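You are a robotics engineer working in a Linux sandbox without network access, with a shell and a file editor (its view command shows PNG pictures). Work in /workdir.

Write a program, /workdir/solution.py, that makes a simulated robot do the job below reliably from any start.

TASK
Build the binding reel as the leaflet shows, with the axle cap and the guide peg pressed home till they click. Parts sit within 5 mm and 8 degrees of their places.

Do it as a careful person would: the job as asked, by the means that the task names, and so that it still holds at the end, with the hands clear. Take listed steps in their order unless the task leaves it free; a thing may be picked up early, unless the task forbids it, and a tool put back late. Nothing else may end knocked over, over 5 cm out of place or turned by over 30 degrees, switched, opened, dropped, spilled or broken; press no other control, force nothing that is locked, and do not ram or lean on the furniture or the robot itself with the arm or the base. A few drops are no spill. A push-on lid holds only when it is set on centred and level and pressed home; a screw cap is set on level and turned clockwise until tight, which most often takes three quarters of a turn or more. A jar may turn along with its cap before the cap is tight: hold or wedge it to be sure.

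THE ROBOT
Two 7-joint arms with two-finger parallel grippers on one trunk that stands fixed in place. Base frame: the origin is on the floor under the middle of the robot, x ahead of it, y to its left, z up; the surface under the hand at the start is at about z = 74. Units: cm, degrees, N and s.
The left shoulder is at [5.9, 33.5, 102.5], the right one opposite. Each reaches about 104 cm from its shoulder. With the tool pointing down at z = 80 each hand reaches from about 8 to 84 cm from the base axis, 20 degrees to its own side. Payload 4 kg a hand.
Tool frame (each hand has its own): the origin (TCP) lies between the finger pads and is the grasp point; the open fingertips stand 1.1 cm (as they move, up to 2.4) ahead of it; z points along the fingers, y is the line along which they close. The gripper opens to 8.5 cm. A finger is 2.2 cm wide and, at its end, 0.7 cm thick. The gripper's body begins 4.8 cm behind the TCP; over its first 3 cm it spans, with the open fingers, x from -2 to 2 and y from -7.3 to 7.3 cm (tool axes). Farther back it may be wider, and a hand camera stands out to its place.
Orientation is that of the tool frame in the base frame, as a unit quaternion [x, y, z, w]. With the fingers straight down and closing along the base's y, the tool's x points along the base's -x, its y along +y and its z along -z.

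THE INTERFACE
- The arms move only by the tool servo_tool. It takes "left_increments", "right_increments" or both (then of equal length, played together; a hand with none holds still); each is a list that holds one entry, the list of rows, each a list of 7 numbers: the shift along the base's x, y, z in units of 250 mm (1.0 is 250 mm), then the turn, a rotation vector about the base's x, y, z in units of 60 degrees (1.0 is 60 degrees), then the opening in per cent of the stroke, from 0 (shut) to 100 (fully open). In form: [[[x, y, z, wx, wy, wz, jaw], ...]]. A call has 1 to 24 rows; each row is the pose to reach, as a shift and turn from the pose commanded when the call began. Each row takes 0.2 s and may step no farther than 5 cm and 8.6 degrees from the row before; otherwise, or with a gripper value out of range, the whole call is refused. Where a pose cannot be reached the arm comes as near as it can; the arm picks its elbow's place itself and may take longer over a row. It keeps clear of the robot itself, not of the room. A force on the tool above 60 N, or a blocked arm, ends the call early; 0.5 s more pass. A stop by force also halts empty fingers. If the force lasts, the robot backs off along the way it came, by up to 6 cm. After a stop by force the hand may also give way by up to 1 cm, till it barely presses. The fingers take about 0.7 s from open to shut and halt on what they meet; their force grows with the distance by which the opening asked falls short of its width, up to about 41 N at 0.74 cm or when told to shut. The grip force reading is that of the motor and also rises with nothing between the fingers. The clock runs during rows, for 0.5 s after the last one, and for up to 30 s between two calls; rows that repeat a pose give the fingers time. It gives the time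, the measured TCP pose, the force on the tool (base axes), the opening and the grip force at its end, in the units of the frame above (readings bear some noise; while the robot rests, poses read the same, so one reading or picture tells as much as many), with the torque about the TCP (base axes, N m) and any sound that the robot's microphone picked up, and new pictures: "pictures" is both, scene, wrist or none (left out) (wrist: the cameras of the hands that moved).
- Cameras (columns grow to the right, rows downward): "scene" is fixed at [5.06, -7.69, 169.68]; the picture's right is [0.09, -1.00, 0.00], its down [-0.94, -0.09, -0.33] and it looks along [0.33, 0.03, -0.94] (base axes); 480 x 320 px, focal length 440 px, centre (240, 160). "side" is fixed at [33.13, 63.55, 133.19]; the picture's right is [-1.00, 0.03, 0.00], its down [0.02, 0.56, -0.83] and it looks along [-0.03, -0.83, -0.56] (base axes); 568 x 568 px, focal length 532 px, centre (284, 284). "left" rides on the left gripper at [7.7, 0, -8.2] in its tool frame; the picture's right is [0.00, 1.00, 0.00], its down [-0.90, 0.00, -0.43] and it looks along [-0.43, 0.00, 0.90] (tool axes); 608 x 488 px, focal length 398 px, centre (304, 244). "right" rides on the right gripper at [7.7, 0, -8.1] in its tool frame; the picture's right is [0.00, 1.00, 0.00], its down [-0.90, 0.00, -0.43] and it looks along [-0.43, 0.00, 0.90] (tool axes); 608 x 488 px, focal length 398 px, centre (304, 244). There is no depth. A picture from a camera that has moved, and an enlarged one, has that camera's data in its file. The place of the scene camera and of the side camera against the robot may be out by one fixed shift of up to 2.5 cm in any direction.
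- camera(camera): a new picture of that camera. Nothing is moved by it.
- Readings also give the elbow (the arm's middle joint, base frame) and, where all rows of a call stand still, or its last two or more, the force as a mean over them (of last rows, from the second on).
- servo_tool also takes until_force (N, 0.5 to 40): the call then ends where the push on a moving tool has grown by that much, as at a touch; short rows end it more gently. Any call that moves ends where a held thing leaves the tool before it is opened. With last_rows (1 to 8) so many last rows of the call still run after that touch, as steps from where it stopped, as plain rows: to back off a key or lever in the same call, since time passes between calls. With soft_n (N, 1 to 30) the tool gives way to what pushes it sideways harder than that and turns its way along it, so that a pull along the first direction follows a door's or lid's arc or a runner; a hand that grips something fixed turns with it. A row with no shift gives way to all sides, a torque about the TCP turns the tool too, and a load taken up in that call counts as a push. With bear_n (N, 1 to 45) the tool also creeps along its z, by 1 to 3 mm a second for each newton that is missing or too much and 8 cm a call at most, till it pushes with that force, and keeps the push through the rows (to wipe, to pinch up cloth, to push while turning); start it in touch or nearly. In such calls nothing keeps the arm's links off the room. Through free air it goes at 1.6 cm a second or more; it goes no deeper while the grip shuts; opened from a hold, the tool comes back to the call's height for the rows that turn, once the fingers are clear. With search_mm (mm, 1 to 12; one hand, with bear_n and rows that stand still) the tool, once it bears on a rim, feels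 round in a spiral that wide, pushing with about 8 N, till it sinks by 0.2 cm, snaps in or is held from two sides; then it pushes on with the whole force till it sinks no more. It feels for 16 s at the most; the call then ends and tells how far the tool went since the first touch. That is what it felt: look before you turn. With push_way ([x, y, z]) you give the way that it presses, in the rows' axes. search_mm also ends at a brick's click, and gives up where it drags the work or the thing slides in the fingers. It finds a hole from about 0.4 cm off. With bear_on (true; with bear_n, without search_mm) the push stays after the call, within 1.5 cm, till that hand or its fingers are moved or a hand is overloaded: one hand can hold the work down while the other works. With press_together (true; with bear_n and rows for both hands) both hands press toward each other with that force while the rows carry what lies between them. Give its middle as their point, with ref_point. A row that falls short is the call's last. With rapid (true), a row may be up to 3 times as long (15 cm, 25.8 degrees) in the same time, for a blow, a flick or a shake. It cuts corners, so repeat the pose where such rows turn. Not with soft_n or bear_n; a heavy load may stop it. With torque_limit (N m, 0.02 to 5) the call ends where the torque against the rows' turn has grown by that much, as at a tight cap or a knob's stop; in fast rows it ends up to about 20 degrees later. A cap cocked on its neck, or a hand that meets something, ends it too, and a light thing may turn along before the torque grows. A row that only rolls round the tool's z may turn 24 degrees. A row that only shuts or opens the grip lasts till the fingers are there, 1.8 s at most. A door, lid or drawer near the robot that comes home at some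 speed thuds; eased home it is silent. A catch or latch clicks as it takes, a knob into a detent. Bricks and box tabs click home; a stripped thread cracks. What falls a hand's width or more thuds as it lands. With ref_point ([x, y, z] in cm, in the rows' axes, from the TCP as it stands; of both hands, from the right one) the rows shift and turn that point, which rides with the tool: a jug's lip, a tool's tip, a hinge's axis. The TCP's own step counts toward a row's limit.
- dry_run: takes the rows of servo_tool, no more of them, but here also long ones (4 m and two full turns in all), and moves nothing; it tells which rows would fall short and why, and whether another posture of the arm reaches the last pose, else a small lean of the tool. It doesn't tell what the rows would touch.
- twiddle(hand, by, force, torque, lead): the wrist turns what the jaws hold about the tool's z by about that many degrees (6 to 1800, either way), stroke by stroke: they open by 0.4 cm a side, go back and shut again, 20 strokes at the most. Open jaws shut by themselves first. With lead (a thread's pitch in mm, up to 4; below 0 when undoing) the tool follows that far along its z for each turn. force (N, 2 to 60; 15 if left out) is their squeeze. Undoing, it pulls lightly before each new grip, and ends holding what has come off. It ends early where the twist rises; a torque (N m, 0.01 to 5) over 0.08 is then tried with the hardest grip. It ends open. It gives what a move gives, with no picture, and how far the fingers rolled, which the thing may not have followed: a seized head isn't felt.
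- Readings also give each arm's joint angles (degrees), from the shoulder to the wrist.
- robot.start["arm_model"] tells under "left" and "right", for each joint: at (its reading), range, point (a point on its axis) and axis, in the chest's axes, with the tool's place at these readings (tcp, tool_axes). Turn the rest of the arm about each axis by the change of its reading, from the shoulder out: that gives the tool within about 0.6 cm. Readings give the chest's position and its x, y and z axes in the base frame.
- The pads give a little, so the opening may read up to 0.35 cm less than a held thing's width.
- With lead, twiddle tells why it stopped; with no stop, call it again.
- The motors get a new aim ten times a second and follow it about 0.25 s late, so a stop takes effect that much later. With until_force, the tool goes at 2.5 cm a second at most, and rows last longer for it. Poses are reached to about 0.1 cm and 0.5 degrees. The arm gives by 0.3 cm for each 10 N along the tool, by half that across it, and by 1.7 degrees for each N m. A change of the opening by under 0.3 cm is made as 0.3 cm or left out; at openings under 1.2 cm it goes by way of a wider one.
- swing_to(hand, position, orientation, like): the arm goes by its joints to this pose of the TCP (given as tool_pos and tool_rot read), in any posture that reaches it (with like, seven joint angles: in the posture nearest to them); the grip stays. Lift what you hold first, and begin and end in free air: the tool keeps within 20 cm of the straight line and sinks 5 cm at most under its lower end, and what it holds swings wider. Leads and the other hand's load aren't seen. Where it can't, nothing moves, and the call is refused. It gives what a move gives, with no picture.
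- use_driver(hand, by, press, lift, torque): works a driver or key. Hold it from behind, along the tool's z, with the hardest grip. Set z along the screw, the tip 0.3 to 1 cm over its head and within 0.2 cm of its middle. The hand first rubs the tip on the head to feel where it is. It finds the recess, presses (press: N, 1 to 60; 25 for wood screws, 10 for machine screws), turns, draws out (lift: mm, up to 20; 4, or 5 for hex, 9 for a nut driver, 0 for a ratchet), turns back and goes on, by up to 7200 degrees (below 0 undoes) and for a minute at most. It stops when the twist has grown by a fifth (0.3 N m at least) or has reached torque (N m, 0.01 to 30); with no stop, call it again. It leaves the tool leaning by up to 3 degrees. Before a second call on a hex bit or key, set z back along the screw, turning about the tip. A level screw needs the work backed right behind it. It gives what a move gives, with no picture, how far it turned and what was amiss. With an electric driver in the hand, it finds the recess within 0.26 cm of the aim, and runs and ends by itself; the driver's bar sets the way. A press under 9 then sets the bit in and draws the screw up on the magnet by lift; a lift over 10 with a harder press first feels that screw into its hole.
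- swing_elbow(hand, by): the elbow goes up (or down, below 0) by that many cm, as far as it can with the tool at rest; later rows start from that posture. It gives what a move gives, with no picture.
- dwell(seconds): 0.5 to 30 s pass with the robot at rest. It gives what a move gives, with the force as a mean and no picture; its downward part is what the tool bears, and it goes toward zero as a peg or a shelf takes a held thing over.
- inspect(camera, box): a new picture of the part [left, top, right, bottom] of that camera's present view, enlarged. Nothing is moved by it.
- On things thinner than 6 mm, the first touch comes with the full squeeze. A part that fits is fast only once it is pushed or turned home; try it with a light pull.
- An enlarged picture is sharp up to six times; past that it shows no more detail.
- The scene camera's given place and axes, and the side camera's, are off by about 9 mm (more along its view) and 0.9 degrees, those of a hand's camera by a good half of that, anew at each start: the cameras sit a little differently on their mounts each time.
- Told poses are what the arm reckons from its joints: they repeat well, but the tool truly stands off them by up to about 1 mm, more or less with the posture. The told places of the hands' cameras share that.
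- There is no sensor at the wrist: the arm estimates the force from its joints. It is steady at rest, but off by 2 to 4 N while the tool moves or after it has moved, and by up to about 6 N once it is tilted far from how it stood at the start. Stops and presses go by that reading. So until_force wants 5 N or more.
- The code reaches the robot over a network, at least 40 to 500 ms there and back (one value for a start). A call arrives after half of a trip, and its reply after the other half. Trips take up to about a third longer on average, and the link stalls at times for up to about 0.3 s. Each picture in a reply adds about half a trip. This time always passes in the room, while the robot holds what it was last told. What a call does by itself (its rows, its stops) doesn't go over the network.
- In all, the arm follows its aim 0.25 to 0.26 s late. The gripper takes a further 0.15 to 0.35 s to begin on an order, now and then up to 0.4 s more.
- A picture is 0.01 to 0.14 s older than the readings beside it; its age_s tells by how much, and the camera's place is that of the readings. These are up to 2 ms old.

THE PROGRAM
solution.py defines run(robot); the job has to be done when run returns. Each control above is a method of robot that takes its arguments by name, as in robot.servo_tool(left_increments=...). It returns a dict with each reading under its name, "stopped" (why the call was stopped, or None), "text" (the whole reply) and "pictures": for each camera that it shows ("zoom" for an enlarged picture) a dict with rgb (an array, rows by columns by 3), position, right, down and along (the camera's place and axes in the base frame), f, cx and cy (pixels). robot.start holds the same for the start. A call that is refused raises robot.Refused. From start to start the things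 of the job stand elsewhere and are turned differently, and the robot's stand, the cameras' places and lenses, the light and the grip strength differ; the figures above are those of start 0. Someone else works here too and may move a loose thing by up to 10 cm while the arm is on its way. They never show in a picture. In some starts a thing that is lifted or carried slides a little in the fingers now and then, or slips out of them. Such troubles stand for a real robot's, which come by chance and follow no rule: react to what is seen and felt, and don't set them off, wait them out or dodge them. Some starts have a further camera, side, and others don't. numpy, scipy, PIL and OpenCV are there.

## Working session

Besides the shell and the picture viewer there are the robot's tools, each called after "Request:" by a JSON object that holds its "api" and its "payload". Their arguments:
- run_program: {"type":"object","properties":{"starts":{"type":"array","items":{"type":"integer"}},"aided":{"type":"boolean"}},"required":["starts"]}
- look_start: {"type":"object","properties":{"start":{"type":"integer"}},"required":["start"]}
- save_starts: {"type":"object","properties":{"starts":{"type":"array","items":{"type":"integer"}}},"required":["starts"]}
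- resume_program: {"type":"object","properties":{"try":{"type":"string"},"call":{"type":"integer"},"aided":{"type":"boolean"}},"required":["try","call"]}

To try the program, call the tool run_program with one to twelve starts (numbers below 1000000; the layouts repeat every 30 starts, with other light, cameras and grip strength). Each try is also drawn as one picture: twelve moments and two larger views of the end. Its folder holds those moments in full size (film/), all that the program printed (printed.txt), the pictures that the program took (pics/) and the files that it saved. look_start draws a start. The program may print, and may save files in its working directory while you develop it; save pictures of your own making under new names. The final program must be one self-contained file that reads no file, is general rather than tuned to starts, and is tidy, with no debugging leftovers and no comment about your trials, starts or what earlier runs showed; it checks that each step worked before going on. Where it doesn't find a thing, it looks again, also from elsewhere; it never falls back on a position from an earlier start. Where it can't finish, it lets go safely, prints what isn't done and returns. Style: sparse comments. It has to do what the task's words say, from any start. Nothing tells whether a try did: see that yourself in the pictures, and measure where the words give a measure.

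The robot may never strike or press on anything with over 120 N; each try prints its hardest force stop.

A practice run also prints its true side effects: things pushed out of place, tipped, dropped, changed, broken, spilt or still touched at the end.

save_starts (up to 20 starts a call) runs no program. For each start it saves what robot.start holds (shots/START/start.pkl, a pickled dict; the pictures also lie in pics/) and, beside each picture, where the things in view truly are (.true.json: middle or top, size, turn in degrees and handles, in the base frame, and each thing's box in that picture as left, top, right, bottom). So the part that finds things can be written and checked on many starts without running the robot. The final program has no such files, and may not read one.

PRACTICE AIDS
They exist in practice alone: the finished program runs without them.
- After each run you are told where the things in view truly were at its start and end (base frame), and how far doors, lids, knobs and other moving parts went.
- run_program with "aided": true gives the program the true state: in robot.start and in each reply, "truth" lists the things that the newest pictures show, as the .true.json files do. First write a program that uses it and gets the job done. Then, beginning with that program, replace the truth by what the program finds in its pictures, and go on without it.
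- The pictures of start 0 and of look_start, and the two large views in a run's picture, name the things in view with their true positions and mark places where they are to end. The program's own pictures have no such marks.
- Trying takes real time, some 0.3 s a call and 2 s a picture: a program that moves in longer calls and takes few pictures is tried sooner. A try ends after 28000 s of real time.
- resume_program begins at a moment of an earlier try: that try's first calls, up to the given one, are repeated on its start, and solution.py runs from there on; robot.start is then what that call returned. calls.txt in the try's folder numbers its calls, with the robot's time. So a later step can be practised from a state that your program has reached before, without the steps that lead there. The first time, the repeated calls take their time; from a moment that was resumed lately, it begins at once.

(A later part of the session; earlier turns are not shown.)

```bash
cd /workdir && cat src/a_geom.py
```

```text
"""Build the binding reel. Units are cm and degrees; poses are 4 x 4 matrices."""
from functools import lru_cache

import cv2
import numpy as np
from numpy.linalg import inv, norm
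from scipy.spatial import ConvexHull
from scipy.spatial.transform import Rotation

X, Y, Z = np.eye(3)
RNG = np.random.default_rng(0)


# ---------------------------------------------------------------- geometry

def pose(at=(0, 0, 0), turn=(0, 0, 0)):
    T = np.eye(4)
    T[:3, :3] = Rotation.from_rotvec(turn, degrees=True).as_matrix()
    T[:3, 3] = at
    return T


def spin(axis, angle):
    return pose(turn=axis * angle)


def put(T, points):
    return np.asarray(points, float) @ np.swapaxes(T[..., :3, :3], -1, -2) + (
        T[:3, 3] if T.ndim == 2 else T[:, None, :3, 3])


def turn_of(T):
    return Rotation.from_matrix(T[:3, :3]).as_rotvec(degrees=True)


def unit(v):
    return v / (norm(v, axis=-1, keepdims=True) + 1e-12)


def angle(a, b):
    return np.degrees(np.arccos(np.clip(unit(a) @ unit(b), -1, 1)))


def turn_onto(a, b):
    return unit(np.cross(a, b)) * angle(a, b)


def yaw_of(T):
    return np.degrees(np.arctan2(T[1, 0], T[0, 0]))


def box(sx, sy, sz, x=0, y=0, z=0):
    """Corners of a box that stands on (x, y, z)."""
    return np.array([[x + i * sx / 2, y + j * sy / 2, z + k * sz]
                     for i in (-1, 1) for j in (-1, 1) for k in (0, 1)])


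def ring(x, r, z=0, n=32):
    """Circle round the x axis."""
    a = (np.arange(n) + .5) * 2 * np.pi / n
    r = r * (1 + (np.pi / n) ** 2 / 3)
    return np.c_[np.full(n, x), r * np.cos(a), z + r * np.sin(a)]


def lathe(*profile, z=0, n=32):
    return np.vstack([ring(x, r, z, n) for x, r in profile])


def oblong(x, z, sx, sy):
    return box(sx, sy, 0, x, 0, z)[[0, 2, 6, 4]]


class Shape:
    """Convex solids (points, colour) and outlines on their faces (loop, normal, colour)."""

    def __init__(self, solids, marks=(), pitch=.25, grain=.6):
        self.planes, self.balls, lines, skin, tints = [], [], [], [], []
        for points, colour in solids:
            hull = ConvexHull(points)
            normals = hull.equations[:, :3]
            self.planes.append(np.unique(hull.equations.round(5), axis=0))
            middle = (points.min(0) + points.max(0)) / 2
            self.balls.append((middle, norm(points - middle, axis=1).max()))
            for i, (corners, others) in enumerate(zip(hull.simplices, hull.neighbors)):
                for k, j in enumerate(others):
                    if j > i and normals[i] @ normals[j] < .9999:
                        a, b = points[np.delete(corners, k)]
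                        lines.append((a, b, normals[i], normals[j], normals[i] + normals[j], colour))
            faces = points[hull.simplices]
            area = norm(np.cross(faces[:, 1] - faces[:, 0], faces[:, 2] - faces[:, 0]), axis=1)
            count = 20 * int(hull.area / grain ** 2 + 4)
            chosen = faces[RNG.choice(len(faces), count, p=area / area.sum())]
            cloud = np.vstack([points[hull.vertices], np.einsum('nk,nkd->nd', RNG.dirichlet([.6] * 3, count), chosen)])
            cloud = cloud[np.unique((cloud / grain).round(), axis=0, return_index=True)[1]]
            skin.append(cloud)
            tints += [colour] * len(cloud)
        for loop, normal, colour in marks:
            for a, b in zip(loop, np.roll(loop, 1, 0)):
                lines.append((a, b, normal, normal, loop.mean(0) - (a + b) / 2, colour))
        rows = []
        for a, b, n1, n2, out, colour in lines:
            length = norm(b - a)
            count = int(length / pitch + .999)
            sharp = n1 is n2 or n1 @ n2 < .8
            rows += [[*(a + (b - a) * (k + .5) / count), *(b - a) / length, *n1, *n2, *unit(out),
                      sharp, colour, length / count] for k in range(count)]
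        self.edges = np.array(rows)
        self.skin, self.tints = np.vstack(skin), np.array(tints)
        self.hulls = [points for points, _ in solids]
        self.corners = np.vstack(self.hulls)
        self.middle = (self.corners.min(0) + self.corners.max(0)) / 2
        self.radius = norm(self.corners - self.middle, axis=1).max()

    def hides(self, points, eye, grow):
        """Which points this shape hides from the eye, all in its own frame."""
        hidden = np.zeros(len(points), bool)
        ray = eye - points
        length = norm(ray, axis=1)
        ray = ray / length[:, None]
        for planes, (middle, radius) in zip(self.planes, self.balls):
            along = np.clip(((middle - points) * ray).sum(1), 0, length)
            near = np.flatnonzero(norm(points + ray * along[:, None] - middle, axis=1) < radius + grow)
            if len(near):
                height = points[near] @ planes[:, :3].T + planes[:, 3] - grow
                rate = ray[near] @ planes[:, :3].T
                t = -height / np.where(abs(rate) < 1e-9, 1e-9, rate)
                enter = np.where(rate < 0, t, 0).max(1)
                leave = np.where(rate >= 0, t, np.inf).min(1)
                hidden[near] |= np.maximum(enter, 0) < np.minimum(leave, length[near])
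        return hidden

    def gap(self, points, limit):
        """Least distance from the points to this shape, up to a limit."""
        least = limit
        for planes, (middle, radius) in zip(self.planes, self.balls):
            near = points[norm(points - middle, axis=1) < radius + least]
            if len(near):
                least = min(least, (near @ planes[:, :3].T + planes[:, 3]).max(1).min())
        return least


class Body:
    """A shape whose pose is given in the frame of its parent: a body, a hand's name or None."""

    def __init__(self, name, shape, parent, local):
        self.name, self.shape, self.parent, self.local = name, shape, parent, local

    def world(self, tools=None):
        if isinstance(self.parent, Body):
            return self.parent.world(tools) @ self.local
        return tools[self.parent] @ self.local if self.parent else self.local

    def chain(self):
        return [self] + (self.parent.chain() if isinstance(self.parent, Body) else [])


# ---------------------------------------------------------------- the kit

BLUE, BROWN, WOOD, TEAL, CORAL, RED, STEEL, BLACK = range(8)
STAND_UP = spin(Y, 90)
SLOTS = (2, 7.5)
PEG_HOLE = (-4.5, -5.8, 2.6)
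BORE_HEIGHT = 9.2
AXLE_HEIGHT = .6 + BORE_HEIGHT
SHAFT = 12.8


def upright_points():
    a = np.radians(np.linspace(0, 90, 7))
    side = np.vstack([[2.5, 0], np.c_[.9 + 1.6 * np.cos(a), 9.6 + 1.6 * np.sin(a)]])
    return np.array([[x, s * y, z] for x in (-.585, .585) for s in (-1, 1) for y, z in side])


def drum(half, r, bevel, n):
    return lathe((-half, r - bevel), (bevel - half, r), (half - bevel, r), (half, r - bevel), n=n)


def bores(x, r, colour, z=0):
    return [(ring(s * x, r, z, 20), s * X, colour) for s in (-1, 1)]


# Round parts lie along x; the axle's and the peg's origin is the tip, the cap opens toward +x.
SHAPES = {
    'board': Shape([(box(62, 31, .8, z=-.8), BLUE)], pitch=1, grain=2.5),
    'base': Shape([(box(20, 15, 2.6), BROWN)],
                  [(oblong(x, 2.6, 1.28, 5.07), Z, BROWN) for x in SLOTS]
                  + [(put(pose(PEG_HOLE) @ STAND_UP, ring(0, .41, n=20)), Z, BROWN)], grain=1),
    'upright holder': Shape([(box(11, 7, 1.6), WOOD)], [(oblong(x, 1.6, 1.35, 5.15), Z, WOOD) for x in (-2.8, 2.8)]),
    'axle rest': Shape([(box(11.5, 5, .8), WOOD)] + [(box(1, 2.8, 5.6, x, 0, .8), WOOD) for x in (-4.85, 4.85)]),
    'disc holder': Shape([(box(7.5, 9, 2.6), WOOD)]),
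    'roll rest': Shape([(box(15, 5, .8), WOOD)]),
    'peg holder': Shape([(box(4, 4, 2), WOOD)]),
    'leaflet': Shape([(np.array([[x, y, z] for x in (-36, 36) for y, z in ((18, 0), (26, 26), (42, 0))]), BLACK)],
                     pitch=9, grain=9),
    'table': Shape([(box(200, 200, 5, z=-5.8), WOOD)], pitch=99, grain=99),
    'upright': Shape([(upright_points(), WOOD)], bores(.585, .56, WOOD, BORE_HEIGHT)),
    'axle': Shape([(lathe((0, .32), (.24, .5), (SHAFT, .5)), STEEL),
                   (np.vstack([lathe((SHAFT, r), (13.55, r), z=z) for r, z in ((1.05, 0), (.84, -4))]), STEEL),
                   (lathe((13.55, .59), (15.9, .8), (16.55, .7), (16.8, .45), z=-4, n=20), RED)], grain=.4),
    'disc': Shape([(drum(.32, 4.45, .07, 64), TEAL)], bores(.32, .6, TEAL)),
    'roll': Shape([(drum(1.6, 2.75, .1, 48), CORAL)], bores(1.6, .83, CORAL)),
    'cap': Shape([(lathe((-1, .98), (-.94, 1.12), (-.8, 1.18), (.92, 1.18), (1, 1.1)), RED)],
                 bores(1, .5, RED)[1:], grain=.4),
    'peg': Shape([(lathe((0, .28), (-.17, .4), (-1.4, .4), n=24), WOOD),
                  (lathe((-1.4, .8), (-1.8, .8), (-2.35, .58), n=24), WOOD),
                  (lathe((-1.8, .65), (-6.2, .65), n=24), WOOD),
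                  (lathe((-5.6, .58), (-6.05, .86), (-6.4, .9), (-6.8, .83), (-7.1, .62), (-7.2, .35), n=24), WOOD)],
                 grain=.4),
}
```

```bash
cd /workdir && cat src/b_vision.py
```

```text
# ---------------------------------------------------------------- the hands' shape

def finger_reach(opening):
    return 2.4 - 1.3 * (opening / 8.5) ** 2


def slab(half, *outline):
    return np.array([[x, y, z] for x in (-half, half) for y, z in outline])


@lru_cache(None)
def fingers(opening):
    w, e = opening / 2, finger_reach(opening)
    pad = np.vstack([slab(1.1, (w, e - .3), (w + .8, e - .3), (w + 1.45, e - 1.3), (w + 1.45, e - 3.75), (w, e - 3.75)),
                     slab(.8, (w, e), (w + .7, e))])
    link = slab(1.35, (w + .2, e - 3.75), (w + 1.9, e - 3.4), (w + 3.2, e - 5), (w / 2 + 4.9, -8.7), (3.5, -9))
    knuckle = slab(1.95, (w + .2, e - 4.3), (w + .8, e - 3.85), (w + 1.4, e - 4.5), (2, -8), (.7, -7.5))
    return Shape([(part * [1, s, 1], BLACK) for s in (-1, 1) for part in (pad, link, knuckle)], pitch=9, grain=.5)


WRIST = Shape([(np.vstack([slab(1.6, (-3.8, -6.3), (3.8, -6.3)), put(STAND_UP, lathe((10, 3.8), (14, 3.8), n=12))]), BLACK),
               (put(STAND_UP, lathe((14, 4.7), (35, 4.9), n=12)), BLACK),
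               (put(pose((7.7, 0, -8.15), Y * -25.5), box(3, 4.6, 2.7, z=-2.9)), BLACK),
               (box(5, 2, 2, 6, 0, -13), BLACK)], pitch=9, grain=1.2)
CAMERA = pose((7.7, 0, -8.15), Y * -25.5) @ spin(Z, 90)


# ---------------------------------------------------------------- seeing

# Per colour: mean and spread of its warmth and of its tint toward magenta.
COLOURS = np.array([[-.265, .005, .06, .035], [.2, .01, .06, .035], [.175, -.055, .055, .025], [-.22, -.28, .09, .11],
                    [.28, .155, .06, .045], [.47, .42, .13, .13], [0, -.01, .08, .035]])


class Lens:
    """What is learnt about a hand's camera: how it sits on its mount, and its colour cast."""

    def __init__(self):
        self.local, self.cast = np.eye(4), np.zeros(2)


class View:
    """One picture, with the hands as they stood when it was taken."""

    def __init__(self, picture, lens, hand, tools, openings):
        self.rgb, self.lens, self.hand = picture['rgb'], lens, hand
        self.tools, self.openings = dict(tools), dict(openings)
        self.f, self.centre = picture['f'], np.array([picture['cx'], picture['cy']]) - .5
        self.size = np.array(self.rgb.shape[1::-1])
        axes = np.array([picture[k] for k in ('right', 'down', 'along')]).T
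        self.told = pose(picture['position'], Rotation.from_matrix(axes).as_rotvec(degrees=True))
        self.local = np.eye(4)
        self.cache = {}

    def world(self):
        return self.told @ self.lens.local @ self.local

    def project(self, points):
        q = put(inv(self.world()), points)
        return q[..., :2] / np.maximum(q[..., 2:], .1) * self.f + self.centre, q[..., 2]

    def smooth(self, blur):
        if blur not in self.cache:
            self.cache[blur] = cv2.GaussianBlur(self.rgb.astype(np.float32), (0, 0), blur)
        return self.cache[blur]

    def chroma(self, rgb):
        return np.log(rgb + 2) @ np.float32([[.5, .5], [0, -1], [-.5, .5]]) - self.lens.cast

    def likeness(self, rgb, colours):
        """0 to 1: how well each row of pixels may be of that row's colour."""
        model = COLOURS[colours][:, None]
        return 1 / (1 + (((self.chroma(rgb) - model[..., :2]) / model[..., 2:]) ** 2).sum(-1) ** 3 / 900)

    def shares(self):
        """For each pixel, the odds of each colour; black counts as none."""
        rgb = self.smooth(1.2)
        off = (((self.chroma(rgb)[..., None, :] - COLOURS[:, :2]) / COLOURS[:, 2:]) ** 2).sum(-1)
        odds = (1 + off / 6) ** -4 / np.sqrt(COLOURS[:, 2:].prod(1))
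        return odds / odds.sum(-1, keepdims=True) * np.clip(rgb.max(-1, keepdims=True) / 15 - 2, 0, 1)

    def mask(self, things):
        mask = np.zeros(self.rgb.shape[:2], np.uint8)
        for shape, T in things:
            for hull in shape.hulls:
                uv, depth = self.project(put(T, hull))
                if depth.max() > 2:
                    cv2.fillConvexPoly(mask, cv2.convexHull(uv.round().astype(np.int32)), 1)
        return cv2.dilate(mask, np.ones((3, 3))) > 0

    def blockers(self, bodies):
        found = [(b.shape, b.world(self.tools), -.03) for b in bodies]
        for hand, tool in self.tools.items():
            found.append((fingers(round(self.openings[hand], 1)), tool, .12))
            if hand != self.hand:
                found.append((WRIST, tool, .5))
        return found

    def shows(self, points, bodies):
        uv, depth = self.project(points)
        seen = (depth > 3) & (uv > 4).all(1) & (uv < self.size - 5).all(1)
        eye = self.world()[:3, 3]
        for shape, T, grow in self.blockers(bodies):
            if seen.any():
                back = inv(T)
                seen[seen] = ~shape.hides(put(back, points[seen]), put(back, eye), grow)
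        return seen


def motion(T, points):
    """How points move with a shift (cm) and a turn (degrees) of the frame T in its own axes."""
    axes = T[:3, :3].T
    swing = np.cross(axes, (points - T[:3, 3])[:, None]) * np.pi / 180
    return np.concatenate([np.broadcast_to(axes, swing.shape), swing], 1)


class Fit:
    """Moves bodies and views within their given slack till their edges lie on those in the pictures."""

    BINS = 16

    def __init__(self, views, bodies, slack, marks=(), view_slack=(.08, .12)):
        self.views, self.bodies = views, bodies
        self.shown = list(dict.fromkeys([b for b in slack if getattr(b, 'shape', None)] + list(marks)))
        slack = {**slack, **{v: np.repeat(view_slack, 3) for v in views}}
        self.frames = list(slack)
        self.slack = np.array([np.broadcast_to(slack[f], 6) for f in self.frames], float)
        for view in views:
            view.local = np.eye(4)
        self.starts = [f.local for f in self.frames]
        self.x = np.zeros(self.slack.shape)

    def apply(self):
        for frame, start, step in zip(self.frames, self.starts, self.x * self.slack):
            frame.local = start @ pose(step[:3], step[3:])

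    def rates(self, body, points, tools):
        rates = np.zeros((len(points), len(self.frames), 6, 3))
        for link in body.chain():
            if link in self.frames:
                rates[:, self.frames.index(link)] = motion(link.world(tools), points)
        return rates

    def outline(self, view, limit):
        """Visible edge points: pixel, normal, pixels per cm, rates, colour, rim or crease, weight, owner."""
        camera = view.world()
        eye, parts = camera[:3, 3], []
        for index, body in enumerate(self.shown):
            T, e = body.world(view.tools), body.shape.edges
            sight = unit(put(inv(T), eye) - e[:, :3])
            a, b = (e[:, 6:9] * sight).sum(1), (e[:, 9:12] * sight).sum(1)
            rim = a * b < 0
            e = np.c_[e, rim][rim | ((np.minimum(a, b) > .08) & (e[:, 15] > 0))]
            parts.append(np.c_[put(T, e[:, :3]), e[:, 3:6] @ T[:3, :3].T, e[:, 12:15] @ T[:3, :3].T,
                               e[:, 16:], np.full(len(e), index)])
        e = np.vstack(parts)
        e = e[view.shows(e[:, :3], self.bodies)]
        uv, depth = view.project(e[:, :3])
        along = (view.project(e[:, :3] + e[:, 3:6] * .01)[0] - uv) * 100
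        normal = unit(along)[:, ::-1] * [1, -1]
        normal *= np.where(((view.project(e[:, :3] + e[:, 6:9] * .01)[0] - uv) * normal).sum(1) < 0, -1, 1)[:, None]
        weight = norm(along, axis=1) * depth / view.f * e[:, 10] * (.7 + .3 * e[:, 11])
        owner = e[:, 12].astype(int)
        keep = np.zeros(len(e), bool)
        for index in np.unique(owner):
            mine = np.flatnonzero(owner == index)
            stride = len(mine) // limit + 1
            keep[mine[::stride]] = True
            weight[mine] *= stride
        e, uv, depth, normal, weight, owner = (v[keep] for v in (e, uv, depth, normal, weight, owner))
        slope = np.c_[normal * view.f, -((uv - view.centre) * normal).sum(1)] / depth[:, None] @ camera[:3, :3].T
        rates = np.zeros((len(e), len(self.frames), 6, 3))
        for index in np.unique(owner):
            rates[owner == index] = self.rates(self.shown[index], e[owner == index, :3], view.tools)
        for frame in (view, view.lens):
            if frame in self.frames:
                rates[:, self.frames.index(frame)] = -motion(camera, e[:, :3])
        rates = np.einsum('nfkd,nd->nfk', rates, slope) * self.slack
        return uv, normal, view.f / depth, rates, e[:, 9].astype(int), e[:, 11], weight, owner

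    def measure(self, grain, limit):
        """Edge evidence across each outline point, in bins of about `grain` cm."""
        rows = []
        for view in self.views:
            uv, normal, scale, rates, colour, rim, weight, owner = self.outline(view, limit)
            if not len(uv):
                continue
            step = max(.8, grain * np.median(scale))
            across = np.arange(-self.BINS - 3, self.BINS + 4)[:, None, None] * step * normal[:, None, None]
            aside = np.arange(-2, 3)[:, None] * max(1.5, min(step, 3)) * (normal[:, ::-1] * [1, -1])[:, None, None]
            grid = (uv[:, None, None] + across + aside).astype(np.float32).reshape(len(uv), -1, 2)
            rgb = cv2.remap(view.smooth(round(max(.7, .45 * step), 1)), grid, None, cv2.INTER_LINEAR,
                            borderMode=cv2.BORDER_REPLICATE).reshape(len(uv), -1, 5, 3).mean(2)
            jump = norm(rgb[:, 4:-2] - rgb[:, 2:-4], axis=2) / 20
            contrast = jump ** 2 * 200 / (rgb[:, 4:-2] + rgb[:, 2:-4] + 10).mean(2)
            like = view.likeness(rgb, colour)
            inside, outside = np.maximum(like[:, :-6], like[:, 1:-5]), np.minimum(like[:, 6:], like[:, 5:-1])
            apart = 1 - .5 * outside * (rim * (colour > WOOD))[:, None]
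            evidence = contrast / (contrast + .5) * (.25 + .75 * inside) * apart
            rows.append((jump, evidence, rates / step, weight, owner, np.median(scale) / step + 0 * weight))
        return [np.concatenate(column) for column in zip(*rows)]

    def search(self, grain, spread):
        """Random search, frame by frame, for the offsets with the most evidence."""
        found = self.measure(grain, 120)
        if not found:
            return
        jump, evidence, rates, weight = found[:4]
        crest = jump / (cv2.dilate(jump, np.ones((1, 5))) + 1e-6)
        table = cv2.GaussianBlur(evidence * crest ** 2, (5, 1), .8) * weight[:, None]
        offset = np.full(len(table), self.BINS + .5)
        for k in range(len(self.frames)):
            mine = np.flatnonzero(abs(rates[:, k]).sum(1) > 1e-6)
            if not len(mine):
                continue
            effect = rates[mine, k]
            sizes, axes = np.linalg.eigh(effect.T @ (effect * weight[mine, None]) / weight[mine].sum())
            sigma = np.minimum(spread, self.BINS / 2.2 / np.sqrt(abs(sizes) + 1e-9))
            floor = np.minimum(sigma * .3, .5 / np.sqrt(abs(sizes) + 1e-9))
            elite = np.zeros((1, 6))
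            for count, shrink in ((1500, 1), (800, .4), (500, .2), (300, .1), (200, 0)):
                noise = RNG.normal(size=(count, 6)) * np.maximum(sigma * shrink, floor) @ axes.T * (self.slack[k] > 0)
                tries = np.vstack([elite, elite[RNG.integers(len(elite), size=count)] + noise])
                bins = np.clip(offset[mine] + tries @ effect.T, 0, 2 * self.BINS).astype(int)
                score = table[mine, bins].sum(1) - .15 * ((self.x[k] + tries) ** 2).sum(1)
                elite = tries[np.argsort(-score)[:count // 30]]
            self.x[k] += elite[0]
            offset += rates[:, k] @ elite[0]
        self.apply()

    def polish(self, grain, window):
        """A robust least-squares step toward the nearest edges; also rates how well each body fits."""
        found = self.measure(grain, 250)
        self.quality, self.extent = ({b: 0. for b in self.shown} for _ in range(2))
        self.cover = np.eye(self.x.size)
        if not found:
            return
        jump, evidence, rates, weight, owner, scale = found
        left, mid, right = jump[:, :-2], jump[:, 1:-1], jump[:, 2:]
        spot = np.arange(1 - self.BINS, self.BINS) + np.clip(.5 * (left - right) / (left - 2 * mid + right - 1e-6), -.5, .5)
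        peaks = evidence[:, 1:-1] * np.minimum(mid, 4) ** .3 * (mid >= np.maximum(left, right))
        rates, rows = rates.reshape(len(rates), -1), np.arange(len(rates))
        noise = np.hypot(.5, .025 * scale)
        step = np.zeros(self.x.size)
        for width in (window, window * .7, window * .5):
            pull = np.exp(-.5 * ((spot - (rates @ step)[:, None]) / (width * noise[:, None])) ** 2)
            best = (peaks * pull).argmax(1)
            trust = evidence[rows, best + 1] * pull[rows, best] * weight / noise ** 2
            self.cover = inv(rates.T @ (rates * trust[:, None]) + np.eye(self.x.size))
            step = self.cover @ (rates.T @ (trust * spot[rows, best]) - self.x.ravel())
        self.x += step.reshape(-1, 6)
        self.apply()
        close = abs(spot - (rates @ step)[:, None]) < 2.5 * noise[:, None]
        match = np.minimum(2 * (evidence[:, 1:-1] * (peaks > 0) * close).max(1), 1)
        for index in np.unique(owner):
            self.extent[self.shown[index]] = weight[owner == index].sum()
            self.quality[self.shown[index]] = np.average(match[owner == index], weights=weight[owner == index] + 1e-9)

    def run(self, grains=(.12, .05)):
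        for k, grain in enumerate(grains):
            self.search(grain, 1 if k == 0 else .5)
        for grain, window in ((.04, 4), (.025, 4), (.02, 3)):
            self.polish(grain, window)
        self.score = sum(self.quality[b] * self.extent[b] ** .5 for b in self.shown) - .01 * (self.x ** 2).sum()
        return self

    def forecast(self):
        """How sure the fit would be, judged without the pictures."""
        sure = np.eye(self.x.size)
        for view in self.views:
            _, _, scale, rates, _, _, weight, _ = self.outline(view, 80)
            rates = rates.reshape(len(rates), self.x.size)
            sure += rates.T @ (rates * (.5 * weight / (.25 + (.025 * scale) ** 2))[:, None])
        self.cover = inv(sure)
        return self

    def doubt(self, body, target, point, tools):
        """Covariance of the offset between two bodies at a point."""
        point = np.array([point])
        rates = (self.rates(body, point, tools) - self.rates(target, point, tools))[0] * self.slack[..., None]
        rates = rates.reshape(-1, 3)
        return rates.T @ self.cover @ rates


def best_fit(views, bodies, slack, marks=(), grains=(.12, .05), tries=2):
    """The best of several fits from the same beginning."""
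    starts, fits = {frame: frame.local for frame in slack}, []
    for _ in range(tries):
        for frame, local in starts.items():
            frame.local = local
        fits.append(Fit(views, bodies, slack, marks).run(grains))
    best = max(fits, key=lambda fit: fit.score)
    best.apply()
    return best


class Hunt:
    """Looks for a shape by its colours, where no known body explains them."""

    def __init__(self, views, shape, known, board=None):
        self.views, self.shape, self.maps = views, shape, []
        chosen = RNG.permutation(len(shape.skin))[:90]
        self.points, tints = shape.middle + .92 * (shape.skin[chosen] - shape.middle), shape.tints[chosen]
        colours, self.layer = np.unique(tints, return_inverse=True)
        for view in views:
            odds = view.shares()
            hands = view.mask([(shape, T) for shape, T, _ in view.blockers([])])
            cover = view.mask([(b.shape, b.world(view.tools)) for b in known if b.name != 'base'])
            layers = []
            for colour in colours:
                vote = 2 * odds[..., colour] - 1
                alike = view.mask([(b.shape, b.world(view.tools)) for b in known if colour in b.shape.tints])
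                if board and colour in (WOOD, BROWN):
                    alike |= ~view.mask([(board.shape, board.world())])
                vote = np.where(alike, np.minimum(vote, .1), vote)
                vote = np.where(cover, np.maximum(vote, -.15), vote)
                layers.append(cv2.copyMakeBorder(np.where(hands, 0, vote), 1, 1, 1, 1, cv2.BORDER_CONSTANT, value=0))
            self.maps.append(np.float32(layers))

    def votes(self, points, layer):
        total = 0
        for view, maps in zip(self.views, self.maps):
            u, v = np.moveaxis(np.clip(view.project(points)[0] + 1.5, 0, view.size + 1).astype(int), -1, 0)
            total = total + maps[layer, v, u]
        return total / len(self.views)

    def score(self, poses):
        return np.concatenate([self.votes(put(part, self.points), self.layer).mean(1)
                               for part in np.array_split(poses, len(poses) // 2000 + 1)])

    def shaken(self, poses, shift, turn):
        """The poses with random shifts, and turns about their middles, in the room's axes."""
        middles = put(poses, [self.shape.middle])[:, 0]
        turns = Rotation.from_rotvec(RNG.normal(size=middles.shape) * turn, degrees=True).as_matrix()
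        poses = poses.copy()
        poses[:, :3, :3] = turns @ poses[:, :3, :3]
        poses[:, :3, 3] = middles + RNG.normal(size=middles.shape) * shift - poses[:, :3, :3] @ self.shape.middle
        return poses

    def climb(self, poses, shift, turn, count, score=None):
        """Improves the best few unlike poses by random steps; gives (score, pose), best first."""
        score = score or self.score
        order, found = poses[np.argsort(-score(poses))[:1500]], []
        for _ in range(count):
            if not len(order):
                break
            best = order[:1]
            apart = norm(put(order, self.points[:12]) - put(best, self.points[:12]), axis=2).mean(1)
            order = order[apart > .3 * self.shape.radius]
            for scale in (1, .8, .6, .45, .3, .2, .12):
                tries = self.shaken(best[RNG.integers(len(best), size=200)], scale * shift, scale * turn)
                tries = np.concatenate([best, tries])
                scores = score(tries)
                best = tries[np.argsort(-scores)[:6]]
            found.append((scores.max(), best[0]))
        return sorted(found, key=lambda item: -item[0])

    def on_level(self, near, reach, turn, count=2, score=None):
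        """Poses of the shape slid and turned on the level it stands on."""
        poses = np.repeat(near[None], 9000, 0)
        poses[:, :2, 3] += RNG.uniform(-reach, reach, (len(poses), 2))
        turns = Rotation.from_rotvec(RNG.uniform(-turn, turn, (len(poses), 1)) * Z, degrees=True)
        poses[:, :3, :3] = turns.as_matrix() @ near[:3, :3]
        return self.climb(poses, np.array([1, 1, 0]), 6 * Z, count, score)
```

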